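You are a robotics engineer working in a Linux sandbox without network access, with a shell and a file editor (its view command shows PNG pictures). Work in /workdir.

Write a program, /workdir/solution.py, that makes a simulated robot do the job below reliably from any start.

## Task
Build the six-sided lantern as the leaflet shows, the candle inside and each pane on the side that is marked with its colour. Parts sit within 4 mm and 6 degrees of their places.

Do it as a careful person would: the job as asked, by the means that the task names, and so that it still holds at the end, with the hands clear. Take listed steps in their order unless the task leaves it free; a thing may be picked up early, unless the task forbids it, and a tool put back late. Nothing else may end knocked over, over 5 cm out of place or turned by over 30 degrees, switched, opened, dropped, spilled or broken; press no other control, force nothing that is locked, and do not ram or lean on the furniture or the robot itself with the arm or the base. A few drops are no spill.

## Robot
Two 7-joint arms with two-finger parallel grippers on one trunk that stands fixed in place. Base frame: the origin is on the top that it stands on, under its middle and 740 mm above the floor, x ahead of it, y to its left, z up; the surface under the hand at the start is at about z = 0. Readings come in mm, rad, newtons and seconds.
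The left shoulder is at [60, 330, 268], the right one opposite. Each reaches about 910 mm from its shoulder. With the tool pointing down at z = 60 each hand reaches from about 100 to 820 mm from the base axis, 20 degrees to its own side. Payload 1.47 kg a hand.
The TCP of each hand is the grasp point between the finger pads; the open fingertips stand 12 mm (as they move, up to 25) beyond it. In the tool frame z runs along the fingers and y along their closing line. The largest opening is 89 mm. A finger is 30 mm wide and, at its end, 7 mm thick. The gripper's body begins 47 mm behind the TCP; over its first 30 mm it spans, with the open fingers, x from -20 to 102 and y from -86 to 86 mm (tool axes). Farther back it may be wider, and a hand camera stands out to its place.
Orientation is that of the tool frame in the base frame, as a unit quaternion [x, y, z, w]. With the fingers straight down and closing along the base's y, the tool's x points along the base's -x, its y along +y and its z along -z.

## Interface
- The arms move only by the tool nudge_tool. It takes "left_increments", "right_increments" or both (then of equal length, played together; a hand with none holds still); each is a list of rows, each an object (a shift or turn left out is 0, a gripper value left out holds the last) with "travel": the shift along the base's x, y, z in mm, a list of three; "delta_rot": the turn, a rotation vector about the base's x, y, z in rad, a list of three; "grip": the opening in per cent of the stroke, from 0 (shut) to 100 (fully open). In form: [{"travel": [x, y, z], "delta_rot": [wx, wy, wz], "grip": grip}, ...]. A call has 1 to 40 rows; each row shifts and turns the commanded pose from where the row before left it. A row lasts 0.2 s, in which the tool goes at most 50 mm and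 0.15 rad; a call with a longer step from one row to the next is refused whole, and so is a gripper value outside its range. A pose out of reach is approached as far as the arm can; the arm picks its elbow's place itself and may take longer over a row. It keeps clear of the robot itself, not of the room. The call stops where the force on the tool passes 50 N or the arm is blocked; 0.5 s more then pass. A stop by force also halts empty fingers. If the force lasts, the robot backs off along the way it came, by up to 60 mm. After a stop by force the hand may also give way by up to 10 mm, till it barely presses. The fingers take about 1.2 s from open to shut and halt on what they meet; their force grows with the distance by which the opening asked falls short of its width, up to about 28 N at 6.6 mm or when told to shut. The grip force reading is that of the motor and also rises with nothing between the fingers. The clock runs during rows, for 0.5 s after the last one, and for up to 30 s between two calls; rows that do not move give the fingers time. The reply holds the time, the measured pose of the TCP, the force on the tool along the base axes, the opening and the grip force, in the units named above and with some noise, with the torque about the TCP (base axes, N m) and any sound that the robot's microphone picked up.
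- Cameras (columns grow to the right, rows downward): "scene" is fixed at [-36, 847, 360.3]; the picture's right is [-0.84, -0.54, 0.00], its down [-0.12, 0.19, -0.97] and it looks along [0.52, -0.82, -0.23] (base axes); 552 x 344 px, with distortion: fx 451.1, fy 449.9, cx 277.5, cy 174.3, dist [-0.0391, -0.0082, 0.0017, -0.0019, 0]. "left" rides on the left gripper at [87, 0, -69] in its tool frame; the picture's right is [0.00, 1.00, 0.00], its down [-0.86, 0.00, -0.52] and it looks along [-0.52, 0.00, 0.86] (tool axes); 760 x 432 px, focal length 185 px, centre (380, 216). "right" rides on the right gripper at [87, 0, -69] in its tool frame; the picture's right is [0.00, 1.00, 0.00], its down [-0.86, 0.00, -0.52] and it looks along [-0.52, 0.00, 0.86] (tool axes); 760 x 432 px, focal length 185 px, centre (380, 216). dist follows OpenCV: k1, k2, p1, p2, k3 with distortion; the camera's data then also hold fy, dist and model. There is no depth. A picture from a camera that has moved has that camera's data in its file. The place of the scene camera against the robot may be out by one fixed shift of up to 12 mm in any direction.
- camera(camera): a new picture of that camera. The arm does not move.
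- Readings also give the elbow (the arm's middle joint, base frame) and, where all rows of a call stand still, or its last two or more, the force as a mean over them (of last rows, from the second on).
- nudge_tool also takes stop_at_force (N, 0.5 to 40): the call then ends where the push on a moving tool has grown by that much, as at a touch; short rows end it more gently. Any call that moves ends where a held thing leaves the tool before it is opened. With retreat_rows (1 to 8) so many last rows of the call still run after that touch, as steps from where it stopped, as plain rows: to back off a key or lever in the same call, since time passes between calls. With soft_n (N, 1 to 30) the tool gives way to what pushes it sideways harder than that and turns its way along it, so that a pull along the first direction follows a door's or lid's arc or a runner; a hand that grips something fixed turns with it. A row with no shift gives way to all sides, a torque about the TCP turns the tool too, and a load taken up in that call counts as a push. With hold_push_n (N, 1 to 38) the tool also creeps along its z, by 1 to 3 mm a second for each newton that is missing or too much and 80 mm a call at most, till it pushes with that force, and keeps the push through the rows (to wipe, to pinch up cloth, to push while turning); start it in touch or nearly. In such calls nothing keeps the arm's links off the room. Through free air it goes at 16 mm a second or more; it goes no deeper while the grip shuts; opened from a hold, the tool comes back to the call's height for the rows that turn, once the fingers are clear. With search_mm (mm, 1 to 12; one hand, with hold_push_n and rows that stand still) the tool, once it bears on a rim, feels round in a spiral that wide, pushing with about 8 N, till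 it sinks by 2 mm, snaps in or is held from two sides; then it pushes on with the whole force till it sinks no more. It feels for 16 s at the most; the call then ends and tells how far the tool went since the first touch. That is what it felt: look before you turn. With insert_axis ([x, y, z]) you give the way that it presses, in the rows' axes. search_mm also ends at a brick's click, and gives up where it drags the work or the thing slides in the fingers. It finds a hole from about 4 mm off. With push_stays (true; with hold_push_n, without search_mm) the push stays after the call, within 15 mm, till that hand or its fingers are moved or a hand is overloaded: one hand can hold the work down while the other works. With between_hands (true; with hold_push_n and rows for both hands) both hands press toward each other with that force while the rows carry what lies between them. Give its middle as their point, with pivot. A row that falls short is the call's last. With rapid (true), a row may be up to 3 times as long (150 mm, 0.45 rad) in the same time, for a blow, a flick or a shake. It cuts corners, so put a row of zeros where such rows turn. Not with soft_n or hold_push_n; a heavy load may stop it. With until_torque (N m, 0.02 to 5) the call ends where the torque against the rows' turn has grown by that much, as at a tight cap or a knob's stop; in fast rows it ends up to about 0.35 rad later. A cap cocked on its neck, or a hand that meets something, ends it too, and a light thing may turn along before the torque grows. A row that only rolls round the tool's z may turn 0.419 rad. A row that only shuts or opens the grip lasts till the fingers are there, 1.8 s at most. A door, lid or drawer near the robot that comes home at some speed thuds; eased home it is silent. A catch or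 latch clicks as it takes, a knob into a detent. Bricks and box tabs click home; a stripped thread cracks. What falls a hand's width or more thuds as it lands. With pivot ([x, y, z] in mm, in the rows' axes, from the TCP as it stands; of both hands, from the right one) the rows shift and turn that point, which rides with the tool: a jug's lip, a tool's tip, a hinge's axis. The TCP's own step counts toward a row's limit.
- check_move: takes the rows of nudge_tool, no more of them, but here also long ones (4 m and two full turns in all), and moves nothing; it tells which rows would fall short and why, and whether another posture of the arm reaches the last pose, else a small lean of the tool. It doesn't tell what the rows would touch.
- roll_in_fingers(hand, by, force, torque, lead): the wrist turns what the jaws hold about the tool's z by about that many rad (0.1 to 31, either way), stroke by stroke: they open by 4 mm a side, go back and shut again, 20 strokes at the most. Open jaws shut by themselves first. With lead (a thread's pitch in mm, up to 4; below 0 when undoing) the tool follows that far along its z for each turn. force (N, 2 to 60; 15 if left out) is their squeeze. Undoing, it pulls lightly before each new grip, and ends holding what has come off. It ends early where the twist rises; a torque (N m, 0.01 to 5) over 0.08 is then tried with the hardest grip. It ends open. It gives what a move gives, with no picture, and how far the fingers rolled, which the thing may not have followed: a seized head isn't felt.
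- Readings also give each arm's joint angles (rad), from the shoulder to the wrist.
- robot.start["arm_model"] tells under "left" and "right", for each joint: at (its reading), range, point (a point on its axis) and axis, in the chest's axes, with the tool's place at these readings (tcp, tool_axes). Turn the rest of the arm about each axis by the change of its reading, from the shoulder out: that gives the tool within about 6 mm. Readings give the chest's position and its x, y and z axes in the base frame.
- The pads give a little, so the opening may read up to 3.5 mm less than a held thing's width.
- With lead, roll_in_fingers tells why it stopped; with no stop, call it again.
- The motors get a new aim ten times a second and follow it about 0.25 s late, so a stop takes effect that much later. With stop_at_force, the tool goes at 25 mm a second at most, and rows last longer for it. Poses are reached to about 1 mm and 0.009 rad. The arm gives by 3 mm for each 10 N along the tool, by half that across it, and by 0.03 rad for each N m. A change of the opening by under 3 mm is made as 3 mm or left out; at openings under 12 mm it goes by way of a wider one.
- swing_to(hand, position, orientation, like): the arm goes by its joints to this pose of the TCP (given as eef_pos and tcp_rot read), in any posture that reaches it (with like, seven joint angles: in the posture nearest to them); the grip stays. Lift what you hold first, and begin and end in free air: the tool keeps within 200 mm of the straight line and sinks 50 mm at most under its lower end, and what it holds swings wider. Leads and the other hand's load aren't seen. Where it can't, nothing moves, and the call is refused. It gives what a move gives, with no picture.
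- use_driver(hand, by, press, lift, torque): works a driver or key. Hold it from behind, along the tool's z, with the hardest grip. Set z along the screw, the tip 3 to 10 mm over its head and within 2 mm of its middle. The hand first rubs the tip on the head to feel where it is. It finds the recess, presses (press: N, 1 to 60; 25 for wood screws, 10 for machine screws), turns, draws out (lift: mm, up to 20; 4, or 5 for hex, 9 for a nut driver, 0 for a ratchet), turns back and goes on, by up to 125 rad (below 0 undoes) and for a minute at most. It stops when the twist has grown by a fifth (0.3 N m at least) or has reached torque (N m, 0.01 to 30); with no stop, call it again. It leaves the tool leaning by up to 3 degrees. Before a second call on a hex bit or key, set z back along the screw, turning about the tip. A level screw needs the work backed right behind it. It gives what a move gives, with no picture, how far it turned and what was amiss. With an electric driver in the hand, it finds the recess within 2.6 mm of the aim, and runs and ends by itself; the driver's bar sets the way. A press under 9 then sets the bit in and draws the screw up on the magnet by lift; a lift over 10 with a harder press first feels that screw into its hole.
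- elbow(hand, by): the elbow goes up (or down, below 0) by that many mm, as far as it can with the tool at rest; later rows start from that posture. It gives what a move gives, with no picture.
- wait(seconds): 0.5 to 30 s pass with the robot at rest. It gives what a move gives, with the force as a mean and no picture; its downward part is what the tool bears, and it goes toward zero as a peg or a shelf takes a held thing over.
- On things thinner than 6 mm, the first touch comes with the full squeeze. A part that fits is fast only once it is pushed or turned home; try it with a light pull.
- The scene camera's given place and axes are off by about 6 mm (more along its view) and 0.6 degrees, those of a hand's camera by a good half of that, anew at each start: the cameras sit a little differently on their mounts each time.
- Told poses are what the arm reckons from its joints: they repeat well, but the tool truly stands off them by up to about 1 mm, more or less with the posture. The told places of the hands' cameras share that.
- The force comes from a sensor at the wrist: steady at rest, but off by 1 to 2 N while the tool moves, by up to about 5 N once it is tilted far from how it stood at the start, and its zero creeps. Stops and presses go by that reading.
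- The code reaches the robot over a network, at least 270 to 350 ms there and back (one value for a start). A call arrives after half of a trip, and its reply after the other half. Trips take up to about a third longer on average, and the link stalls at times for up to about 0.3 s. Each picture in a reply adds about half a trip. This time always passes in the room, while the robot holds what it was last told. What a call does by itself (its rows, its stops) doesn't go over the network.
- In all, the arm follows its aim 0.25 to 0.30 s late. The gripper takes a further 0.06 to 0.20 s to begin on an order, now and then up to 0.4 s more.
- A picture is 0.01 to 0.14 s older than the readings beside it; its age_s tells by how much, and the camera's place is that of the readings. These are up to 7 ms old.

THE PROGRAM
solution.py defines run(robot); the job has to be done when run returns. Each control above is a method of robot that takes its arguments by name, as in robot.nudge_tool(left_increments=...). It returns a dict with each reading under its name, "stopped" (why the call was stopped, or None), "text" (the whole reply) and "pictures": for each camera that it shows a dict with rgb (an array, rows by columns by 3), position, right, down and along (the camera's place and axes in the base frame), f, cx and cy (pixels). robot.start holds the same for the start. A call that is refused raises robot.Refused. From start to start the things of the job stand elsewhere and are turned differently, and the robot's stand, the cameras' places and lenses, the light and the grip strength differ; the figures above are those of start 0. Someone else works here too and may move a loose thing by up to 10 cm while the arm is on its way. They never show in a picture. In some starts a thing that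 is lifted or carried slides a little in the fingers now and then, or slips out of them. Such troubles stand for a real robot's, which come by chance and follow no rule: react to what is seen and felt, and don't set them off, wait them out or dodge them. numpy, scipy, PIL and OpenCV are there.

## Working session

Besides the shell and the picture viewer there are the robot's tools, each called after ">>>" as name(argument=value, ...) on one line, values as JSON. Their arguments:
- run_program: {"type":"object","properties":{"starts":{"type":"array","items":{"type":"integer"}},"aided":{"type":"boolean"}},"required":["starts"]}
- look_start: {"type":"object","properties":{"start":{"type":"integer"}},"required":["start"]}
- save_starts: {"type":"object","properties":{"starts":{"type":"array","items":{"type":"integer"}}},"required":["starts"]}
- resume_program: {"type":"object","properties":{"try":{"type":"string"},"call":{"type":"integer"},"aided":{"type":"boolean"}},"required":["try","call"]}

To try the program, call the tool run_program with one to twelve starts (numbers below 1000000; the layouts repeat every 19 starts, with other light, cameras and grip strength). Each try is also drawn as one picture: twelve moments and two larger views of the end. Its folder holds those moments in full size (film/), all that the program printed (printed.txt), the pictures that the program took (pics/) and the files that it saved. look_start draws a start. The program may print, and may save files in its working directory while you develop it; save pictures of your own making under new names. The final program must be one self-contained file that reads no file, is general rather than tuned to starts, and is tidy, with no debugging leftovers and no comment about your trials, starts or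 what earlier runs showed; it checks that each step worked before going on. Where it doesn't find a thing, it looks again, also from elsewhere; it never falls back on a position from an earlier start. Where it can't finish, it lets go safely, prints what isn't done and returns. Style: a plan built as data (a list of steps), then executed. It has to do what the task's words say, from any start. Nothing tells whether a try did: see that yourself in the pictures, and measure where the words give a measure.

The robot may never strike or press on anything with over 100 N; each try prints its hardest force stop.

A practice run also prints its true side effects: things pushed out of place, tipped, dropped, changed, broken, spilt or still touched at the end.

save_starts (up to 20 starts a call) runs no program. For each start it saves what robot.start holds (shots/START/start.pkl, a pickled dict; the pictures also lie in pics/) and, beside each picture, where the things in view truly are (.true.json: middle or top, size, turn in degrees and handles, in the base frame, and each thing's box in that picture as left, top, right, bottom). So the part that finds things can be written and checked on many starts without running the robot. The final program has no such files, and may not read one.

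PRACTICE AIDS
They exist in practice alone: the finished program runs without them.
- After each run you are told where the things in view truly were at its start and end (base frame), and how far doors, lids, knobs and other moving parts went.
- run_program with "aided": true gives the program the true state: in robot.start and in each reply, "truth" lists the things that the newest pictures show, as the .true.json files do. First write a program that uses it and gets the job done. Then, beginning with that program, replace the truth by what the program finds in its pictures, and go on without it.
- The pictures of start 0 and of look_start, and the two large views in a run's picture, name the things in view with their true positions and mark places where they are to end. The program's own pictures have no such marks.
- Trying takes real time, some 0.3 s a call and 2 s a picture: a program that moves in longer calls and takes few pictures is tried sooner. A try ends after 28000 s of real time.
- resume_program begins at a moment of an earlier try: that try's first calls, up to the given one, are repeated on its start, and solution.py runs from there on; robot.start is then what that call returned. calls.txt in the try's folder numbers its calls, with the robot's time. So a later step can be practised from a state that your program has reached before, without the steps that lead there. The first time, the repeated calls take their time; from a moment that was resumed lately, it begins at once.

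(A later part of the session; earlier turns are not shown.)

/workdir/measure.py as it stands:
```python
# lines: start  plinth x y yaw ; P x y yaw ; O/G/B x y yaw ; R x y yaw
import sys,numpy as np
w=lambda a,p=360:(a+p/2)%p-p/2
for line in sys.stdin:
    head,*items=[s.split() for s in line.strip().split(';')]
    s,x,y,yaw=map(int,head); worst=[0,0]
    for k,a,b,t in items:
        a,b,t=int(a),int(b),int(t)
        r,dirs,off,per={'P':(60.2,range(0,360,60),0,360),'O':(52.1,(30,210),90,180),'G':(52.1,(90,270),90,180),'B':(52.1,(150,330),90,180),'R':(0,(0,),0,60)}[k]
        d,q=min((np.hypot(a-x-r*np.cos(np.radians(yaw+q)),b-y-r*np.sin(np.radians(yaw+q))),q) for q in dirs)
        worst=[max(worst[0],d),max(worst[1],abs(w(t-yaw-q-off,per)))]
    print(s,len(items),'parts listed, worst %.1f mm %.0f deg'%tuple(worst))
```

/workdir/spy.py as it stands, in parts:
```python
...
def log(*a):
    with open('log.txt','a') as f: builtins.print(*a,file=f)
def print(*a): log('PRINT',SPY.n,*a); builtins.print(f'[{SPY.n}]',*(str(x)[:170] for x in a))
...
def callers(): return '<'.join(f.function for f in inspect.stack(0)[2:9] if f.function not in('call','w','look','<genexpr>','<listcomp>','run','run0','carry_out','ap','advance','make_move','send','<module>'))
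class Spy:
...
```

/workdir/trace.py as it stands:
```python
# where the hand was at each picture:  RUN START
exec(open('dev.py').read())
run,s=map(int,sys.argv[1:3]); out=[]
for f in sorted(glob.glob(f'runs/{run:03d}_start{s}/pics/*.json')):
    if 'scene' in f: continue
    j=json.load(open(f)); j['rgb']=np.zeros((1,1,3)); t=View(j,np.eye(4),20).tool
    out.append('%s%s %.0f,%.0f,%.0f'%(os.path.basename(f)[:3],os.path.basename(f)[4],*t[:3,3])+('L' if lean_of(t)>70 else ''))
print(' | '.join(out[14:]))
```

```bash
cd /workdir && python3 measure.py <<'EOF'
95 448 64 -6;P 413 16 -125;P 508 59 -6;P 473 10 -66;P 389 70 174;P 424 119 114;P 483 114 54;G 454 117 175;B 407 95 -126;G 444 13 175;B 491 34 -126;R 449 65 114
96 226 97 67;P 190 145 128;P 203 42 -112;P 167 90 -172;P 263 49 -53;P 286 105 6;P 249 153 67;O 232 46 -173;G 274 77 -112;B 267 129 127;O 220 149 7;G 178 118 -113;R 226 98 7
97 276 156 23;P 228 192 142;P 268 96 -97;P 220 133 -159;P 324 119 -36;P 332 179 23;P 284 215 83;O 308 197 -37;G 295 107 22;B 328 149 -98;O 244 115 -37;G 255 203 22;B 224 162 -97;R 276 155 143
98 429 -2 180;P 399 -54 -120;P 459 -54 -60;P 460 50 60;P 369 -2 -180;P 400 50 120;P 489 -2 0;G 428 -54 180;B 474 -28 -120;G 430 50 179;B 384 25 -120;R 429 -3 180
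99 349 17 174;P 290 23 175;P 325 72 114;P 314 -32 -126;P 409 11 -5;P 374 -38 -66;O 302 -4 -66;G 344 -35 173;B 391 -14 -125;B 308 48 -126;R 350 16 -126
100 320 146 169;P 339 90 -71;P 280 101 -131;P 261 158 169;P 378 135 -10;P 300 203 108;P 359 192 49;G 310 95 -11;B 359 113 -131;G 330 197 -11;B 280 180 -131;R 320 145 -11
102 416 -73 37;P 360 -50 157;P 368 -110 -142;P 423 -132 -83;P 408 -14 97;P 471 -96 -23;O 395 -120 -22;G 448 -114 36;G 385 -31 37;B 364 -79 97;R 417 -73 97
103 350 128 157;P 357 69 -84;P 343 188 97;P 302 93 -144;P 405 104 -23;P 399 164 37;P 295 152 157;O 299 123 -84;G 329 81 156;B 381 87 -144;B 319 171 -143;R 352 129 -84
104 408 75 -164;P 350 59 -164;P 393 17 -104;P 451 34 -44;P 365 117 135;P 422 133 75;P 466 92 16;O 372 38 -44;G 422 26 -165;B 458 63 -103;O 445 112 -44;G 394 125 -164;B 357 88 -104;R 408 75 -104
108 367 57 112;P 389 1 -69;P 426 48 -9;P 345 113 112;P 329 10 -128;P 307 65 172;O 407 25 -128;O 326 90 -128;G 319 38 -68;B 359 6 171;R 366 58 -129
EOF
ls runs/043_start100; head -5 runs/043_start100/calls.txt; grep -n -i -E "stop|force|50" runs/043_start100/calls.txt | grep -v -E "^[0-9]+:[0-9]+ +[0-9.]+ s? *(nudge_tool|camera|swing_to|check_move)$" | head -20; cat runs/043_start100/printed.txt; python3 trace.py 43 100 | fold -w 220; cat replay.py; cat spy.py
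```

```text
95 11 parts listed, worst 1.7 mm 1 deg
96 12 parts listed, worst 1.0 mm 1 deg
97 13 parts listed, worst 1.7 mm 2 deg
98 11 parts listed, worst 1.1 mm 1 deg
99 10 parts listed, worst 1.4 mm 1 deg
100 11 parts listed, worst 1.2 mm 1 deg
102 10 parts listed, worst 1.2 mm 1 deg
103 11 parts listed, worst 2.2 mm 1 deg
104 13 parts listed, worst 1.1 mm 1 deg
108 10 parts listed, worst 1.4 mm 1 deg
calls.txt
film
film.png
pics
printed.txt
solution.py
1 3.8 s swing_to
2 4.1 s camera
3 8.4 s swing_to
4 8.8 s camera
5 11.0 s swing_to
The lantern is built.
044l 136,134,200 | 046l 138,134,92 | 060l 319,147,280 | 065l 318,145,73 | 073l 318,146,110 | 079l 226,384,200 | 082l 226,384,165 | 098l 279,101,279 | 102l 280,98,137 | 112l 280,99,174 | 118l 241,332,201 | 120l 242,333,16
5 | 129l 260,158,279 | 133l 259,156,137 | 145l 259,157,174 | 150l 210,437,201 | 152l 209,438,165 | 164l 338,89,280 | 168l 341,88,138 | 178l 339,88,175 | 184l 283,402,200 | 186l 282,403,164 | 197l 301,204,281 | 201l 299,2
03,138 | 208l 299,202,175 | 213l 298,350,201 | 216l 299,350,165 | 229l 359,192,280 | 233l 358,191,139 | 244l 359,191,175 | 250l 267,455,200 | 252l 267,455,165 | 261l 378,134,280 | 265l 379,135,138 | 276l 378,135,174 | 28
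2r 323,-81,200 | 284r 322,-80,148 | 297r 358,111,280 | 301r 357,111,232 | 313r 358,111,172 | 320l 402,-20,200 | 322l 401,-19,148 | 331l 309,95,280 | 336l 309,94,231 | 343l 310,94,172 | 350r 424,-117,200 | 352r 427,-116,1
48 | 363r 271,129,280 | 367r 270,128,231 | 379r 269,129,171 | 385r 375,-98,200 | 388r 374,-98,148 | 400r 279,180,279 | 404r 280,180,232 | 412r 280,180,172 | 418l 454,-39,199 | 420l 453,-39,148 | 433l 330,196,280 | 437l 3
29,196,231 | 445l 330,196,172 | 450l 350,-1,201 | 452l 350,-1,147 | 462l 369,162,279 | 466l 368,163,231 | 474l 368,162,171 | 479l 452,416,200 | 481l 451,417,145 | 492l 368,256,279 | 496l 319,146,237 | 505l 320,144,277
# offline survey from a plain run's pictures
exec(open('dev.py').read())
from PIL import Image
def pics(run,s,limit=999):
    out=[]
    for f in sorted(glob.glob(f'/workdir/runs/{run:03d}_start{s}/pics/*.png')):
        if 'scene' in f or os.path.basename(f).startswith('000'): continue
        j=json.load(open(f[:-4]+'.json')); j['rgb']=np.array(Image.open(f).convert('RGB'))
        v=View(j,np.eye(4),88.8); v.hand=f[:-4].split('_')[-1]; v.n=int(os.path.basename(f)[:3]); out.append(v)
        if len(out)>=limit: break
    return out
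def calibrated(V):
    T=Table(); T.plinth.at=at_height(T.search(V[:4],T.plinth,calibrated=False).at,0)
    for group in (V[4:8],V[8:12]):
        S=[]
        for v in group:
            f=T.search([v],T.plinth,near=True,calibrated=False)
            if f: T.plinth.at=at_height(f.at,0); S.append((v,f.at))
        f=fit_mount(S,T.plinth.body); T.plinth.at=f.at; m=S[0][0].mount
        for v in V:
            if v.hand==group[0].hand: v.mount=m
    return T


# ======== development wrapper
import pickle,builtins,time,inspect,traceback
def log(*a):
    with open('log.txt','a') as f: builtins.print(*a,file=f)
def print(*a): log('PRINT',SPY.n,*a); builtins.print(f'[{SPY.n}]',*(str(x)[:170] for x in a))
def ps(at): return 'None' if at is None else '%.1f %.1f %.1f y%.1f l%.1f'%(*at[:3,3],yaw_of(at),lean_of(at))
def callers(): return '<'.join(f.function for f in inspect.stack(0)[2:9] if f.function not in('call','w','look','<genexpr>','<listcomp>','run','run0','carry_out','ap','advance','make_move','send','<module>'))
class Spy:
    def __init__(s,robot): s.r=robot; s.start=robot.start; s.Refused=robot.Refused; s.n=0; s.last=robot.start; s.truth=None; s.B=None
    def __getattr__(s,name):
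        def call(**kw):
            try: r=getattr(s.r,name)(**kw)
            except s.Refused as e: log('   REFUSED',name,callers(),str(e)[:300],{k:np.round(v,2) for k,v in kw.items() if k in('position','like')}); raise
            s.n+=1
            if name=='camera':
                hn=kw['camera']; h=s.B.hands[hn=='right']; T=s.B.table; s.truth=r.get('truth')
                state=dict(things=[t.at for t in T.things],parts=[(p.kind.name,p.colour,p.thing and (T.things+[T.ground]).index(p.thing),p.local,p.fitted) for p in T.parts],marks=T.marks,part=h.part and T.parts.index(h.part),as_taken=h.known,held=h.held)
                pickle.dump(dict(p=dict(r['pictures'][hn]),hand=hn,read={k:v for k,v in s.last.items() if k not in('pictures','text','truth')},truth=r.get('truth'),tag=callers(),mount=h.mount,state=state),open(f'p{s.n:03d}.pkl','wb'))
            elif name=='check_move':
                if 'fall short' in r['text']: print('CHECK',r['text'][:200])
            else:
                s.last=r
                if r['stopped'] and 'as was asked' not in r['stopped']: print('stopped',callers(),r['stopped'][:70],r['left_eef_pos' if 'left hand' in r['stopped'] else 'right_eef_pos'])
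                if 'out of reach' in r['text']: print('REACH',callers(),[l for l in r['text'].split('\n') if 'out of reach' in l][0][50:])
                if 'sound' in r['text'] or 'heard' in r['text']: print('SOUND',[l for l in r['text'].split('\n') if 'sound' in l or 'heard' in l])
                if 'leant' in r['text']: print('LEANT',callers())
            return r
        return call
def spy(owner,name,text):
    f=getattr(owner,name) if owner else globals()[name]
    def w(*a,**k):
        r=f(*a,**k); t=text(r,*a,**k)
        if t: log(f'[{SPY.n} {SPY.last["time_s"]:.0f}s]',t)
        return r
    setattr(owner,name,w) if owner else globals().__setitem__(name,w)
LASTFIT=[None]
spy(None,'fit',lambda r,*a,**k:LASTFIT.__setitem__(0,r))
spy(Table,'track',lambda r,T,v,th,load:(r or print('LOST',th.name,'%.2f'%LASTFIT[0].share,LASTFIT[0].count,callers())) and f'  track {th.name} {ps(th.at)} s{LASTFIT[0].share:.2f} n{LASTFIT[0].count}')
spy(Table,'search',lambda r,T,v,th,**k:f'search {th.name} {k} {r and ps(r.at)} {r and round(r.share,2)}')
spy(Table,'locate',lambda r,T,v,p,g:f'  locate {p.kind.name} {untwist(inverse(g[0])@r.at).round(1)} s{r.share:.2f} n{r.count}')
spy(Builder,'calibrate',lambda r,B,h:f'calib {h.name} {untwist(h.mount).round(2)} s{LASTFIT[0].share:.2f}')
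ap0=Builder.approach
def ap(B,o):
    try: r=ap0(B,o)
    except NoWay: print('NO WAY',o.__name__); raise
    if r.grip and r.part.thing is B.table.ground: print('WAY',r.grip.purpose,r.hand.name,'cost %.0f lean %.0f'%(r.grip.cost,lean_of(r.part.at@r.grip.tool)))
    return r
Builder.approach=ap
spy(Builder,'approach',lambda r,B,o:(f'{name_of(r.part.colour,r.part.kind.name).upper()} {r.hand.name} turn {heading_of(r.grip.tool):.0f} lean {lean_of(r.grip.tool):.0f} r {r.hand.polar(r.path[0])[0]:.0f} wrist {r.hand.wrist(r.path[0]):.0f} {r.hand.wrist(r.path[-1]):.0f} cost {r.grip.cost}' if r.grip else print('SHOVE',r.hand.name,r.path[1][:3,3].round(),r.path[-2][:3,3].round())))
spy(Hand,'swing',lambda r,h,*a:'travel' in callers() and print('REPOSTURE',h.name,callers()))
MID=dict(post=62,pane=54,candle=34,roof=51); KEY=dict(post='post',pane='pane',candle='votive',roof='roof')
def versus(part,at):
    c=apply(at,[0,0,MID[part.kind.name]]); T=[t for t in SPY.truth or [] if t['name'].endswith(KEY[part.kind.name])]
    if not T: return f'{c.round()} lean {lean_of(at):.0f} yaw {yaw_of(at):.0f}'
    t=min(T,key=lambda t:np.linalg.norm(c-t['centre']))
    return f"{c.round()} err {(c-t['centre']).round(1)} lean {lean_of(at):.1f}/{t['tilt']} yaw {yaw_of(at):.0f}/{t['yaw']:.0f}"
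spy(None,'fit_from_two_sides',lambda r,V,p,h:print('TWO SIDES',p.kind.name,'s%.2f'%LASTFIT[0].share,None if r is None else f'{untwist(inverse(h)@r).round(1)} {versus(p,V[0].tool@r)}'))
spy(Table,'track_stray',lambda r,T,v,p:f'  stray {r} s{LASTFIT[0].share:.2f} n{LASTFIT[0].count} {versus(p,p.at)}')
spy(Hand,'close_on',lambda r,h,g,o,gr:f'  close {r} opening {h.read("opening")} miss {untwist(inverse(g)@h.at).round(1)} force {h.read("ft_force")}')
spy(None,'fit_in_hand',lambda r,v,p,h,o:'  in hand '+('None' if r is None else f'{untwist(inverse(h)@r).round(1)} s{LASTFIT[0].share:.2f}'))
spy(Hand,'push_home',lambda r,h,g,d:((r is None or r>np.clip(d/3,4,7)) and print(f'JAM {h.part.kind.name} {r and round(r,1)}')) or f'  short {r and round(r,1)} miss {untwist(inverse(g)@h.at).round(1)}')
spy(Table,'sits',lambda r,T,v,p:None if r else 'NOT SITTING' if 'look_for' in callers() else print('NOT SITTING',p.kind.name))
spy(Hand,'look',lambda r,h:None)
def strays():
    out=[]
    for t in SPY.truth or []:
        if t['name'].split()[-1] in('post','pane','votive','roof') and (t['tilt']>4): out.append((t['name'],t['centre'],t['yaw'],t['tilt']))
    return out
spy(Builder,'look_for',lambda r,B,p,*a:print('FOUND',p.thing and (p.thing.name,versus(p,p.at)),'' if p.thing else strays()))
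run0=globals().get("run0",run)
def run(robot):
    global SPY
    np.set_printoptions(precision=2,suppress=True,linewidth=200)
    SPY=Spy(robot); init=Builder.__init__
    def w(B,r): init(B,r); SPY.B=B
    Builder.__init__=w
    try: run0(SPY)
    finally: Builder.__init__=init
    builtins.print('time',SPY.last['time_s'],'cpu %.0f'%time.process_time())
```

View /workdir/runs/043_start100/film.png

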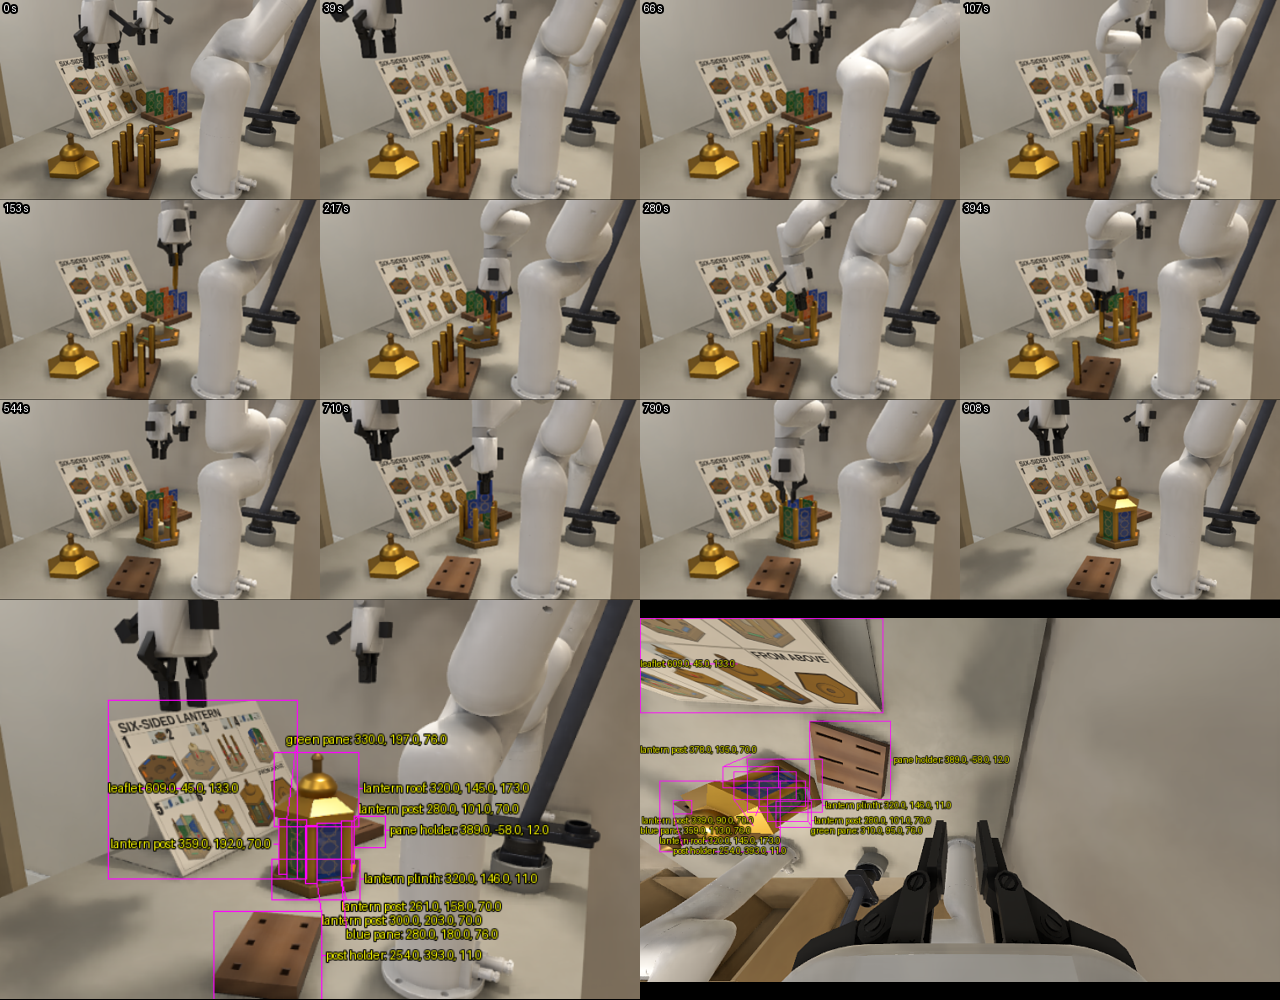

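```bash
cd /workdir && python3 - <<'EOF'
L=[l.split() for l in open('runs/043_start100/calls.txt')]
t=0;out=[];line=''
for l in L:
    d=float(l[1])-t;t=float(l[1])
    k=l[3][0].upper() if l[3]!='nudge_tool' else ''
    if l[3]=='check_move': k='K'
    if l[3]=='swing_to': out.append(line); line=f'{l[0]}:'
    line+=f' {k}' if k in('C','K') else f' {k}{d:.1f}'
out.append(line)
print('\n'.join(out))
EOF
ls runs/043_start100/pics | head -20; cat runs/043_start100/pics/044_left.json | head -c 600
```

```text
1: S3.8 C
3: S4.3 C
5: S2.2 C
7: S1.9 C
9: S4.8 1.5 C 2.4 C 4.6 C 4.6 C 2.5
19: S3.2
20: S3.4 1.5 C 2.4 C 4.6 C 4.6 C 9.8
30: S2.8 K 2.1 C 2.5 C 1.8 2.7 1.5 1.5 1.5 1.5 2.3 2.0 4.3 3.3 C 1.8 2.9 1.9 C 1.7 4.6 1.7 2.1 3.2 C 3.1
58: S1.8 K 2.1 C 1.9 C 1.8 1.5 3.0 1.5 1.5 1.5 1.6 1.6 1.7 1.9 3.3 4.1 C 1.8 2.3 2.3 C 1.9 1.5 1.6 4.7 1.5 2.2 3.2 C 2.5
90: S2.9 K 2.1 C 1.9 C 1.7 3.0 1.6 1.9 3.3 5.3 C 1.7 2.4 2.1 C 1.8 1.5 1.5 1.5 1.5 4.5 1.5 2.2 3.1 C 2.5
118: S2.1 K 2.2 C 1.9 C 1.9 2.9 1.5 1.6 1.5 1.7 2.0 3.3 5.0 C 1.8 2.3 2.0 C 1.9 1.5 1.6 1.5 4.5 1.5 2.1 3.2 C 2.6
148: S2.7 K 2.8 C 1.9 C 1.9 2.9 1.5 1.5 1.5 1.7 2.0 3.2 7.0 C 1.8 2.3 2.0 C 1.7 4.8 1.7 2.1 3.2 C 2.6
175: S3.8 K 2.2 C 1.9 C 1.8 1.5 3.0 1.5 1.5 1.5 1.5 1.7 1.9 3.3 8.6 C 1.8 2.4 2.1 C 1.8 1.5 1.5 1.6 1.5 4.7 1.5 2.1 3.1 C 2.5
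208: S3.3 K 2.1 C 1.9 C 1.7 2.9 1.7 2.0 3.3 9.0 2.1 C 1.8 2.3 2.1 C 1.9 1.4 1.6 1.5 1.4 5.0 1.8 2.1 3.2 C 2.4
237: S2.3
238: S1.8 K 2.0 C 2.2 C 1.7 2.7 1.6 1.5 1.5 1.5 1.5 1.8 1.9 3.5 3.3 C 1.9 1.5 2.1 C 1.9 1.4 1.5 1.5 5.2 5.1 3.0 1.5 2.2 3.1 C 2.4
272: S2.2
273: S3.0 K 2.9 C 2.1 C 1.7 2.9 1.5 1.4 1.8 1.9 3.5 4.9 C 1.8 1.5 1.9 C 5.1 5.2 2.6 1.5 2.1 3.1 C 2.3
300: S1.8
301: S2.7 K 2.9 C 2.2 C 1.9 2.9 1.6 1.5 1.4 1.6 1.8 1.9 3.4 4.0 C 1.8 1.4 2.1 C 1.9 1.5 1.6 1.5 5.1 5.2 2.6 1.6 2.1 3.1 C
333: S1.7 1.9
335: S2.4 K 2.1 C 2.1 C 1.8 2.9 1.6 1.5 1.5 1.5 1.5 1.8 1.9 3.5 3.9 C 2.0 1.5 2.0 C 5.4 5.2 2.4 1.5 2.1 3.2 C 2.5
365: S2.8
366: S2.9 K 2.9 C 2.1 C 1.7 2.7 1.5 1.5 1.6 1.5 1.5 1.8 1.9 3.5 4.9 C 1.9 1.8 2.0 C 5.3 5.1 2.6 1.5 2.2 3.1 C 2.3
396: S2.5 K 2.9 C 2.1 C 1.7 2.9 1.6 1.6 1.5 1.8 1.9 3.5 3.3 C 1.8 1.5 1.9 C 5.5 5.2 3.0 1.5 2.1 3.2 C 2.6
424: S1.6 K 2.2 C 2.2 C 1.6 3.0 1.5 1.5 1.5 2.0 2.0 3.5 3.3 C 3.2 1.5 2.1 C 1.7 1.5 1.6 1.5 4.6 1.7 2.1 3.1 C
453: S2.7
454: S1.9
000_left.json
000_left.png
000_right.json
000_right.png
000_scene.json
000_scene.png
002_right.json
002_right.png
005_left.json
005_left.png
007_left.json
007_left.png
009_right.json
009_right.png
014_right.json
014_right.png
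016_right.json
016_right.png
019_right.json
019_right.png
{"position": [188.9, 42.4, 235.0], "right": [-0.8665, -0.4991, -0.0006], "down": [-0.3138, 0.5436, 0.7784], "along": [-0.3882, 0.6747, -0.6277], "f": 185.0, "cx": 380.0, "cy": 216.0, "age_s": 0.032}
```

```bash
cd /workdir && cat > spyf.py <<'EOF'

# ---- log forces of every call
_ga=Spy.__getattr__
def _g(s,name):
    f=_ga(s,name)
    def call(**kw):
        r=f(**kw)
        if name not in('camera','check_move'):
            F={h:np.round(r[h+'_ft_force'],0).tolist() for h in('left','right') if np.linalg.norm(r[h+'_ft_force'])>6}
            if F or r['stopped']: log('   F',s.n,callers(),F,str(r['stopped'])[:110])
        return r
    return call
Spy.__getattr__=_g
EOF
cat mk.sh; cat spy.py spyf.py > spy2.py; ./mk.sh spy2.py; tail -3 solution.py
```

```text
#!/bin/bash
cd /workdir; cat src/[a-y]_*.py > solution.py; for f in "$@"; do cat $f >> solution.py; done; python3 -c "import ast;ast.parse(open('solution.py').read())"; wc -l solution.py
2073 solution.py
        return r
    return call
Spy.__getattr__=_g
```

>>> run_program(starts=[100], aided=true)

```text
start 100: the program ran to its end; ended at 925 s after 463 calls; force stops 0; side effects: none; picture: runs/044_start100/film.png
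truly, at the start (base frame, mm): lantern plinth middle [319.0, 146.0, 11.0], turned 169.0 degrees; lantern post middle [209.0, 437.0, 70.0], turned -73.0 degrees; lantern post middle [225.0, 385.0, 70.0], turned -73.0 degrees; lantern post middle [241.0, 332.0, 70.0], turned -73.0 degrees; lantern post middle [266.0, 455.0, 70.0], turned -73.0 degrees; lantern post middle [283.0, 402.0, 70.0], turned -73.0 degrees; lantern post middle [299.0, 350.0, 70.0], turned -73.0 degrees; orange pane middle [353.0, -1.0, 62.0], turned -109.0 degrees; green pane middle [404.0, -19.0, 62.0], turned -109.0 degrees; blue pane middle [325.0, -80.0, 62.0], turned -109.0 degrees; orange pane middle [429.0, -117.0, 62.0], turned -109.0 degrees; green pane middle [453.0, -36.0, 62.0], turned -109.0 degrees; blue pane middle [377.0, -98.0, 62.0], turned -109.0 degrees; lantern roof middle [451.0, 418.0, 51.0], turned 23.0 degrees; leaflet middle [609.0, 45.0, 133.0], turned -93.0 degrees; post holder middle [254.0, 393.0, 11.0], turned -73.0 degrees
truly, at the end (base frame, mm): lantern plinth middle [320.0, 146.0, 11.0], turned 169.0 degrees; lantern post middle [339.0, 89.0, 70.0], turned -71.0 degrees; lantern post middle [280.0, 101.0, 70.0], turned -131.0 degrees; lantern post middle [260.0, 157.0, 70.0], turned 170.0 degrees; lantern post middle [379.0, 135.0, 70.0], turned -11.0 degrees; lantern post middle [300.0, 203.0, 70.0], turned 108.0 degrees; lantern post middle [359.0, 191.0, 70.0], turned 50.0 degrees; green pane middle [310.0, 95.0, 76.0], turned -11.0 degrees; blue pane middle [359.0, 112.0, 76.0], turned -131.0 degrees; green pane middle [329.0, 197.0, 76.0], turned -11.0 degrees; blue pane middle [280.0, 180.0, 76.0], turned -131.0 degrees; lantern roof middle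 [319.0, 145.0, 173.0], turned -11.0 degrees; post holder middle [254.0, 393.0, 11.0], turned -73.0 degrees; leaflet middle [609.0, 45.0, 133.0], turned -93.0 degrees; pane holder middle [389.0, -58.0, 12.0], turned -109.0 degrees
[463] The lantern is built.
time 924.9 cpu 27
```

```bash
cd /workdir && grep "   F " runs/044_start100/log.txt | cut -c1-200 | head -60; cat > solution.py <<'EOF'
def run(robot):
    s=robot.start
    print(s.get('stopped'), s['left_eef_pos'], s['left_ft_force'], s['right_eef_pos'], s['right_ft_force'])
EOF
```

```text
   F 53 shift<feel<feel_down<push_home<offer {} stopped in row 19 (left hand): the force on the tool changed by as much as was asked; the commanded pose now l
   F 81 shift<feel<feel_down<push_home<offer {} stopped in row 20 (left hand): the force on the tool changed by as much as was asked; the commanded pose now l
   F 110 shift<feel<feel_down<push_home<offer {} stopped in row 21 (left hand): the force on the tool changed by as much as was asked; the commanded pose now l
   F 140 shift<feel<feel_down<push_home<offer {} stopped in row 20 (left hand): the force on the tool changed by as much as was asked; the commanded pose now l
   F 165 shift<feel<feel_down<push_home<offer {} stopped in row 20 (left hand): the force on the tool changed by as much as was asked; the commanded pose now l
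   F 198 shift<feel<feel_down<push_home<offer {} stopped in row 20 (left hand): the force on the tool changed by as much as was asked; the commanded pose now l
   F 227 shift<feel<feel_down<push_home<offer {} stopped in row 20 (left hand): the force on the tool changed by as much as was asked; the commanded pose now l
   F 260 shift<feel<feel_down<push_home<offer {} stopped in row 9 (right hand): the force on the tool changed by as much as was asked; the commanded pose now l
   F 295 shift<feel<feel_down<push_home<offer {} stopped in row 9 (left hand): the force on the tool changed by as much as was asked; the commanded pose now li
   F 327 shift<feel<feel_down<push_home<offer {} stopped in row 10 (right hand): the force on the tool changed by as much as was asked; the commanded pose now 
   F 360 shift<feel<feel_down<push_home<offer {} stopped in row 10 (right hand): the force on the tool changed by as much as was asked; the commanded pose now 
   F 393 shift<feel<feel_down<push_home<offer {} stopped in row 9 (left hand): the force on the tool changed by as much as was asked; the commanded pose now li
   F 427 shift<feel<feel_down<push_home<offer {} stopped in row 9 (left hand): the force on the tool changed by as much as was asked; the commanded pose now li
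   F 457 shift<feel<feel_down<push_home<offer {} stopped in row 18 (left hand): the force on the tool changed by as much as was asked; the commanded pose now l
```

>>> resume_program(try="runs/043_start100", call=236)

```text
start 100: the program ran to its end; ended at 472 s after 0 calls; force stops 0; side effects: none; picture: runs/045_start100/film.png
truly, at the start (base frame, mm): lantern plinth middle [319.0, 146.0, 11.0], turned 169.0 degrees; lantern post middle [209.0, 437.0, 70.0], turned -73.0 degrees; lantern post middle [225.0, 385.0, 70.0], turned -73.0 degrees; lantern post middle [241.0, 332.0, 70.0], turned -73.0 degrees; lantern post middle [266.0, 455.0, 70.0], turned -73.0 degrees; lantern post middle [283.0, 402.0, 70.0], turned -73.0 degrees; lantern post middle [299.0, 350.0, 70.0], turned -73.0 degrees; orange pane middle [353.0, -1.0, 62.0], turned -109.0 degrees; green pane middle [404.0, -19.0, 62.0], turned -109.0 degrees; blue pane middle [325.0, -80.0, 62.0], turned -109.0 degrees; orange pane middle [429.0, -117.0, 62.0], turned -109.0 degrees; green pane middle [453.0, -36.0, 62.0], turned -109.0 degrees; blue pane middle [377.0, -98.0, 62.0], turned -109.0 degrees; lantern roof middle [451.0, 418.0, 51.0], turned 23.0 degrees; leaflet middle [609.0, 45.0, 133.0], turned -93.0 degrees; post holder middle [254.0, 393.0, 11.0], turned -73.0 degrees
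truly, at the end (base frame, mm): lantern plinth middle [319.0, 146.0, 11.0], turned 169.0 degrees; lantern post middle [339.0, 89.0, 70.0], turned -71.0 degrees; lantern post middle [280.0, 101.0, 70.0], turned -130.0 degrees; lantern post middle [261.0, 158.0, 70.0], turned 170.0 degrees; lantern post middle [378.0, 135.0, 70.0], turned -11.0 degrees; lantern post middle [300.0, 203.0, 70.0], turned 110.0 degrees; lantern post middle [359.0, 191.0, 70.0], turned 50.0 degrees; orange pane middle [353.0, -1.0, 62.0], turned -109.0 degrees; green pane middle [404.0, -19.0, 62.0], turned -109.0 degrees; blue pane middle [325.0, -80.0, 62.0], turned -109.0 degrees; orange pane middle [429.0, -117.0, 62.0], turned -109.0 degrees; green pane middle [453.0, -36.0, 62.0], turned -109.0 degrees; blue pane middle [377.0, -98.0, 62.0], turned -109.0 degrees; flameless votive middle [320.0, 146.0, 42.0], turned -141.0 degrees; lantern roof middle [451.0, 418.0, 51.0], turned 23.0 degrees; leaflet middle [609.0, 45.0, 133.0], turned -93.0 degrees
None [378.2, 134.3, 279.9] [0.4, -0.7, -0.6] [430.2, -329.6, 329.6] [0.3, -0.1, -0.6]
```

>>> resume_program(try="runs/043_start100", call=453)

```text
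start 100: the program ran to its end; ended at 906 s after 0 calls; force stops 1, the hardest at 50 N; side effects: none; picture: runs/046_start100/film.png
truly, at the start (base frame, mm): lantern plinth middle [319.0, 146.0, 11.0], turned 169.0 degrees; lantern post middle [209.0, 437.0, 70.0], turned -73.0 degrees; lantern post middle [225.0, 385.0, 70.0], turned -73.0 degrees; lantern post middle [241.0, 332.0, 70.0], turned -73.0 degrees; lantern post middle [266.0, 455.0, 70.0], turned -73.0 degrees; lantern post middle [283.0, 402.0, 70.0], turned -73.0 degrees; lantern post middle [299.0, 350.0, 70.0], turned -73.0 degrees; orange pane middle [353.0, -1.0, 62.0], turned -109.0 degrees; green pane middle [404.0, -19.0, 62.0], turned -109.0 degrees; blue pane middle [325.0, -80.0, 62.0], turned -109.0 degrees; orange pane middle [429.0, -117.0, 62.0], turned -109.0 degrees; green pane middle [453.0, -36.0, 62.0], turned -109.0 degrees; blue pane middle [377.0, -98.0, 62.0], turned -109.0 degrees; lantern roof middle [451.0, 418.0, 51.0], turned 23.0 degrees; leaflet middle [609.0, 45.0, 133.0], turned -93.0 degrees; post holder middle [254.0, 393.0, 11.0], turned -73.0 degrees
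truly, at the end (base frame, mm): lantern plinth middle [320.0, 146.0, 11.0], turned 169.0 degrees; lantern post middle [339.0, 90.0, 70.0], turned -71.0 degrees; lantern post middle [280.0, 101.0, 70.0], turned -131.0 degrees; lantern post middle [261.0, 158.0, 70.0], turned 169.0 degrees; lantern post middle [378.0, 135.0, 70.0], turned -10.0 degrees; lantern post middle [300.0, 203.0, 70.0], turned 108.0 degrees; lantern post middle [359.0, 192.0, 70.0], turned 49.0 degrees; orange pane middle [368.0, 164.0, 76.0], turned -71.0 degrees; green pane middle [310.0, 95.0, 76.0], turned -11.0 degrees; blue pane middle [359.0, 113.0, 76.0], turned -131.0 degrees; green pane middle [330.0, 197.0, 76.0], turned -11.0 degrees; blue pane middle [280.0, 180.0, 76.0], turned -131.0 degrees; flameless votive middle [320.0, 146.0, 42.0], turned -141.0 degrees; lantern roof middle [320.0, 145.0, 173.0], turned -11.0 degrees; post holder middle [254.0, 393.0, 11.0], turned -73.0 degrees; leaflet middle [609.0, 45.0, 133.0], turned -93.0 degrees
None [430.3, 330.1, 330.5] [-0.5, -0.2, -0.4] [430.2, -329.3, 329.8] [0.4, -0.4, -0.5]
```

```bash
cd /workdir && ls -la runs/045_start100 runs/046_start100 runs/046_start100/pics 2>/dev/null | head -40; diff <(cut -d' ' -f1,2,4 runs/043_start100/calls.txt | head -236) <(cut -d' ' -f1,2,4 runs/045_start100/calls.txt) | head; echo; diff <(cut -d' ' -f1,2,4 runs/043_start100/calls.txt | head -453) <(cut -d' ' -f1,2,4 runs/046_start100/calls.txt) | head
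```

```text
runs/045_start100:
total 1428
drwxr-xr-x   3 agent agent    4096 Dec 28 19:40 .
drwxr-xr-x 157 agent agent    4096 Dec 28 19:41 ..
-rw-r--r--   1 agent agent    5053 Jan  1  1970 calls.txt
drwxr-xr-x   2 agent agent    4096 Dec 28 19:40 film
-rw-r--r--   1 agent agent 1430894 Jan  1  1970 film.png
-rw-r--r--   1 agent agent      86 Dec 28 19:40 printed.txt
-rw-r--r--   1 agent agent     142 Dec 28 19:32 solution.py

runs/046_start100:
total 1364
drwxr-xr-x   3 agent agent    4096 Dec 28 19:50 .
drwxr-xr-x 157 agent agent    4096 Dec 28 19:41 ..
-rw-r--r--   1 agent agent    9878 Jan  1  1970 calls.txt
drwxr-xr-x   2 agent agent    4096 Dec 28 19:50 film
-rw-r--r--   1 agent agent 1362591 Jan  1  1970 film.png
-rw-r--r--   1 agent agent      87 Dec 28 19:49 printed.txt
-rw-r--r--   1 agent agent     142 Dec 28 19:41 solution.py
```

```bash
cd /workdir && python3 - <<'EOF'
L=[l.split() for l in open('runs/043_start100/calls.txt')]
t=0;s=''
for l in L:
    d=float(l[1])-t;t=float(l[1])
    k={'nudge_tool':'','check_move':'K','camera':'C','swing_to':'\nS'}[l[3]]
    if int(l[0])>236: s+=f' {k}{l[0]}' if k in('C','K') else f' {k}{l[0]}:{d:.1f}'
print(s)
EOF
```

```text
 
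S237:2.3 
S238:1.8 K239 240:2.0 C241 242:2.2 C243 244:1.7 245:2.7 246:1.6 247:1.5 248:1.5 249:1.5 250:1.5 251:1.8 252:1.9 253:3.5 254:3.3 C255 256:1.9 257:1.5 258:2.1 C259 260:1.9 261:1.4 262:1.5 263:1.5 264:5.2 265:5.1 266:3.0 267:1.5 268:2.2 269:3.1 C270 271:2.4 
S272:2.2 
S273:3.0 K274 275:2.9 C276 277:2.1 C278 279:1.7 280:2.9 281:1.5 282:1.4 283:1.8 284:1.9 285:3.5 286:4.9 C287 288:1.8 289:1.5 290:1.9 C291 292:5.1 293:5.2 294:2.6 295:1.5 296:2.1 297:3.1 C298 299:2.3 
S300:1.8 
S301:2.7 K302 303:2.9 C304 305:2.2 C306 307:1.9 308:2.9 309:1.6 310:1.5 311:1.4 312:1.6 313:1.8 314:1.9 315:3.4 316:4.0 C317 318:1.8 319:1.4 320:2.1 C321 322:1.9 323:1.5 324:1.6 325:1.5 326:5.1 327:5.2 328:2.6 329:1.6 330:2.1 331:3.1 C332 
S333:1.7 334:1.9 
S335:2.4 K336 337:2.1 C338 339:2.1 C340 341:1.8 342:2.9 343:1.6 344:1.5 345:1.5 346:1.5 347:1.5 348:1.8 349:1.9 350:3.5 351:3.9 C352 353:2.0 354:1.5 355:2.0 C356 357:5.4 358:5.2 359:2.4 360:1.5 361:2.1 362:3.2 C363 364:2.5 
S365:2.8 
S366:2.9 K367 368:2.9 C369 370:2.1 C371 372:1.7 373:2.7 374:1.5 375:1.5 376:1.6 377:1.5 378:1.5 379:1.8 380:1.9 381:3.5 382:4.9 C383 384:1.9 385:1.8 386:2.0 C387 388:5.3 389:5.1 390:2.6 391:1.5 392:2.2 393:3.1 C394 395:2.3 
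S396:2.5 K397 398:2.9 C399 400:2.1 C401 402:1.7 403:2.9 404:1.6 405:1.6 406:1.5 407:1.8 408:1.9 409:3.5 410:3.3 C411 412:1.8 413:1.5 414:1.9 C415 416:5.5 417:5.2 418:3.0 419:1.5 420:2.1 421:3.2 C422 423:2.6 
S424:1.6 K425 426:2.2 C427 428:2.2 C429 430:1.6 431:3.0 432:1.5 433:1.5 434:1.5 435:2.0 436:2.0 437:3.5 438:3.3 C439 440:3.2 441:1.5 442:2.1 C443 444:1.7 445:1.5 446:1.6 447:1.5 448:4.6 449:1.7 450:2.1 451:3.1 C452 
S453:2.7 
S454:1.9
```

>>> resume_program(try="runs/043_start100", call=360)

```text
start 100: the program ran to its end; ended at 719 s after 0 calls; force stops 1, the hardest at 50 N; side effects: none; picture: runs/047_start100/film.png
truly, at the start (base frame, mm): lantern plinth middle [319.0, 146.0, 11.0], turned 169.0 degrees; lantern post middle [209.0, 437.0, 70.0], turned -73.0 degrees; lantern post middle [225.0, 385.0, 70.0], turned -73.0 degrees; lantern post middle [241.0, 332.0, 70.0], turned -73.0 degrees; lantern post middle [266.0, 455.0, 70.0], turned -73.0 degrees; lantern post middle [283.0, 402.0, 70.0], turned -73.0 degrees; lantern post middle [299.0, 350.0, 70.0], turned -73.0 degrees; orange pane middle [353.0, -1.0, 62.0], turned -109.0 degrees; green pane middle [404.0, -19.0, 62.0], turned -109.0 degrees; blue pane middle [325.0, -80.0, 62.0], turned -109.0 degrees; orange pane middle [429.0, -117.0, 62.0], turned -109.0 degrees; green pane middle [453.0, -36.0, 62.0], turned -109.0 degrees; blue pane middle [377.0, -98.0, 62.0], turned -109.0 degrees; lantern roof middle [451.0, 418.0, 51.0], turned 23.0 degrees; leaflet middle [609.0, 45.0, 133.0], turned -93.0 degrees; post holder middle [254.0, 393.0, 11.0], turned -73.0 degrees
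truly, at the end (base frame, mm): lantern plinth middle [320.0, 146.0, 11.0], turned 169.0 degrees; lantern post middle [339.0, 90.0, 70.0], turned -71.0 degrees; lantern post middle [280.0, 101.0, 70.0], turned -131.0 degrees; lantern post middle [261.0, 158.0, 70.0], turned 169.0 degrees; lantern post middle [378.0, 135.0, 70.0], turned -10.0 degrees; lantern post middle [300.0, 203.0, 70.0], turned 109.0 degrees; lantern post middle [359.0, 191.0, 70.0], turned 50.0 degrees; orange pane middle [353.0, -1.0, 62.0], turned -109.0 degrees; green pane middle [310.0, 95.0, 76.0], turned -11.0 degrees; blue pane middle [359.0, 113.0, 76.0], turned -130.0 degrees; orange pane middle [271.0, 130.0, 76.0], turned -71.0 degrees; green pane middle [453.0, -36.0, 62.0], turned -109.0 degrees; blue pane middle [280.0, 180.0, 76.0], turned -131.0 degrees; flameless votive middle [320.0, 146.0, 42.0], turned -141.0 degrees; lantern roof middle [451.0, 418.0, 51.0], turned 23.0 degrees; post holder middle [254.0, 393.0, 11.0], turned -73.0 degrees
None [430.3, 439.3, 329.9] [-0.3, -0.3, -0.3] [281.1, 180.6, 111.5] [0.3, -0.5, -0.5]
```

>>> resume_program(try="runs/043_start100", call=294)

```text
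start 100: the program ran to its end; ended at 589 s after 0 calls; force stops 0; side effects: hex pane1 is still touched; picture: runs/048_start100/film.png
truly, at the start (base frame, mm): lantern plinth middle [319.0, 146.0, 11.0], turned 169.0 degrees; lantern post middle [209.0, 437.0, 70.0], turned -73.0 degrees; lantern post middle [225.0, 385.0, 70.0], turned -73.0 degrees; lantern post middle [241.0, 332.0, 70.0], turned -73.0 degrees; lantern post middle [266.0, 455.0, 70.0], turned -73.0 degrees; lantern post middle [283.0, 402.0, 70.0], turned -73.0 degrees; lantern post middle [299.0, 350.0, 70.0], turned -73.0 degrees; orange pane middle [353.0, -1.0, 62.0], turned -109.0 degrees; green pane middle [404.0, -19.0, 62.0], turned -109.0 degrees; blue pane middle [325.0, -80.0, 62.0], turned -109.0 degrees; orange pane middle [429.0, -117.0, 62.0], turned -109.0 degrees; green pane middle [453.0, -36.0, 62.0], turned -109.0 degrees; blue pane middle [377.0, -98.0, 62.0], turned -109.0 degrees; lantern roof middle [451.0, 418.0, 51.0], turned 23.0 degrees; leaflet middle [609.0, 45.0, 133.0], turned -93.0 degrees; post holder middle [254.0, 393.0, 11.0], turned -73.0 degrees
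truly, at the end (base frame, mm): lantern plinth middle [319.0, 146.0, 11.0], turned 169.0 degrees; lantern post middle [339.0, 89.0, 70.0], turned -71.0 degrees; lantern post middle [280.0, 100.0, 70.0], turned -132.0 degrees; lantern post middle [261.0, 158.0, 70.0], turned 170.0 degrees; lantern post middle [378.0, 135.0, 70.0], turned -11.0 degrees; lantern post middle [300.0, 203.0, 70.0], turned 110.0 degrees; lantern post middle [359.0, 191.0, 70.0], turned 50.0 degrees; orange pane middle [353.0, -1.0, 62.0], turned -109.0 degrees; green pane middle [310.0, 94.0, 76.0], turned -11.0 degrees; blue pane middle [359.0, 112.0, 76.0], turned -130.0 degrees; orange pane middle [429.0, -117.0, 62.0], turned -109.0 degrees; green pane middle [453.0, -36.0, 62.0], turned -109.0 degrees; blue pane middle [377.0, -98.0, 62.0], turned -109.0 degrees; flameless votive middle [320.0, 146.0, 42.0], turned -141.0 degrees; lantern roof middle [451.0, 418.0, 51.0], turned 23.0 degrees; pane holder middle [389.0, -58.0, 12.0], turned -109.0 degrees
stopped in row 9 (left hand): the force on the tool changed by as much as was asked; the commanded pose now lies on the row's line, as far along as the tool got [310.4, 93.7, 111.7] [0.3, -0.1, 0.4] [430.1, -330.1, 330.1] [0.7, -0.3, -0.6]
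```

>>> resume_program(try="runs/043_start100", call=328)

```text
start 100: the program ran to its end; ended at 657 s after 0 calls; force stops 0; side effects: hex pane3 is still touched; picture: runs/049_start100/film.png
truly, at the start (base frame, mm): lantern plinth middle [319.0, 146.0, 11.0], turned 169.0 degrees; lantern post middle [209.0, 437.0, 70.0], turned -73.0 degrees; lantern post middle [225.0, 385.0, 70.0], turned -73.0 degrees; lantern post middle [241.0, 332.0, 70.0], turned -73.0 degrees; lantern post middle [266.0, 455.0, 70.0], turned -73.0 degrees; lantern post middle [283.0, 402.0, 70.0], turned -73.0 degrees; lantern post middle [299.0, 350.0, 70.0], turned -73.0 degrees; orange pane middle [353.0, -1.0, 62.0], turned -109.0 degrees; green pane middle [404.0, -19.0, 62.0], turned -109.0 degrees; blue pane middle [325.0, -80.0, 62.0], turned -109.0 degrees; orange pane middle [429.0, -117.0, 62.0], turned -109.0 degrees; green pane middle [453.0, -36.0, 62.0], turned -109.0 degrees; blue pane middle [377.0, -98.0, 62.0], turned -109.0 degrees; lantern roof middle [451.0, 418.0, 51.0], turned 23.0 degrees; leaflet middle [609.0, 45.0, 133.0], turned -93.0 degrees; post holder middle [254.0, 393.0, 11.0], turned -73.0 degrees
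truly, at the end (base frame, mm): lantern plinth middle [319.0, 146.0, 11.0], turned 169.0 degrees; lantern post middle [339.0, 89.0, 70.0], turned -71.0 degrees; lantern post middle [280.0, 101.0, 70.0], turned -131.0 degrees; lantern post middle [261.0, 158.0, 70.0], turned 169.0 degrees; lantern post middle [378.0, 135.0, 70.0], turned -11.0 degrees; lantern post middle [300.0, 203.0, 70.0], turned 110.0 degrees; lantern post middle [359.0, 191.0, 70.0], turned 50.0 degrees; orange pane middle [353.0, -1.0, 62.0], turned -109.0 degrees; green pane middle [310.0, 94.0, 76.0], turned -11.0 degrees; blue pane middle [359.0, 112.0, 76.0], turned -130.0 degrees; orange pane middle [271.0, 129.0, 76.0], turned -71.0 degrees; green pane middle [453.0, -36.0, 62.0], turned -109.0 degrees; blue pane middle [377.0, -98.0, 62.0], turned -109.0 degrees; flameless votive middle [320.0, 146.0, 42.0], turned -141.0 degrees; lantern roof middle [451.0, 418.0, 51.0], turned 23.0 degrees; pane holder middle [389.0, -58.0, 12.0], turned -109.0 degrees
stopped in row 9 (right hand): the force on the tool changed by as much as was asked; the commanded pose now lies on the row's line, as far along as the tool got [429.8, 389.3, 330.1] [0.1, -0.3, -0.2] [270.6, 130.5, 111.4] [0.5, -0.5, 0.1]
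```

>>> resume_program(try="runs/043_start100", call=359)

```text
start 100: the program ran to its end; ended at 718 s after 0 calls; force stops 1, the hardest at 50 N; side effects: hex pane5 is still touched; picture: runs/050_start100/film.png
truly, at the start (base frame, mm): lantern plinth middle [319.0, 146.0, 11.0], turned 169.0 degrees; lantern post middle [209.0, 437.0, 70.0], turned -73.0 degrees; lantern post middle [225.0, 385.0, 70.0], turned -73.0 degrees; lantern post middle [241.0, 332.0, 70.0], turned -73.0 degrees; lantern post middle [266.0, 455.0, 70.0], turned -73.0 degrees; lantern post middle [283.0, 402.0, 70.0], turned -73.0 degrees; lantern post middle [299.0, 350.0, 70.0], turned -73.0 degrees; orange pane middle [353.0, -1.0, 62.0], turned -109.0 degrees; green pane middle [404.0, -19.0, 62.0], turned -109.0 degrees; blue pane middle [325.0, -80.0, 62.0], turned -109.0 degrees; orange pane middle [429.0, -117.0, 62.0], turned -109.0 degrees; green pane middle [453.0, -36.0, 62.0], turned -109.0 degrees; blue pane middle [377.0, -98.0, 62.0], turned -109.0 degrees; lantern roof middle [451.0, 418.0, 51.0], turned 23.0 degrees; leaflet middle [609.0, 45.0, 133.0], turned -93.0 degrees; post holder middle [254.0, 393.0, 11.0], turned -73.0 degrees
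truly, at the end (base frame, mm): lantern plinth middle [320.0, 146.0, 11.0], turned 169.0 degrees; lantern post middle [339.0, 90.0, 70.0], turned -71.0 degrees; lantern post middle [280.0, 101.0, 70.0], turned -131.0 degrees; lantern post middle [261.0, 158.0, 70.0], turned 169.0 degrees; lantern post middle [378.0, 135.0, 70.0], turned -10.0 degrees; lantern post middle [303.0, 206.0, 71.0], turned 109.0 degrees; lantern post middle [359.0, 191.0, 70.0], turned 50.0 degrees; orange pane middle [353.0, -1.0, 62.0], turned -109.0 degrees; green pane middle [310.0, 95.0, 76.0], turned -11.0 degrees; blue pane middle [359.0, 113.0, 76.0], turned -130.0 degrees; orange pane middle [271.0, 130.0, 76.0], turned -71.0 degrees; green pane middle [453.0, -36.0, 62.0], turned -109.0 degrees; blue pane middle [284.0, 184.0, 78.0], turned -131.0 degrees; flameless votive middle [320.0, 146.0, 42.0], turned -141.0 degrees; lantern roof middle [451.0, 418.0, 51.0], turned 23.0 degrees; post holder middle [254.0, 393.0, 11.0], turned -73.0 degrees
stopped in row 8 (right hand): the force on the tool passed its limit at 50 N (the readings are from after the stop); the commanded pose is now the measured one [430.3, 439.3, 329.9] [-0.2, -0.4, -0.3] [280.1, 180.2, 111.2] [-1.5, -1.2, -1.1]
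```

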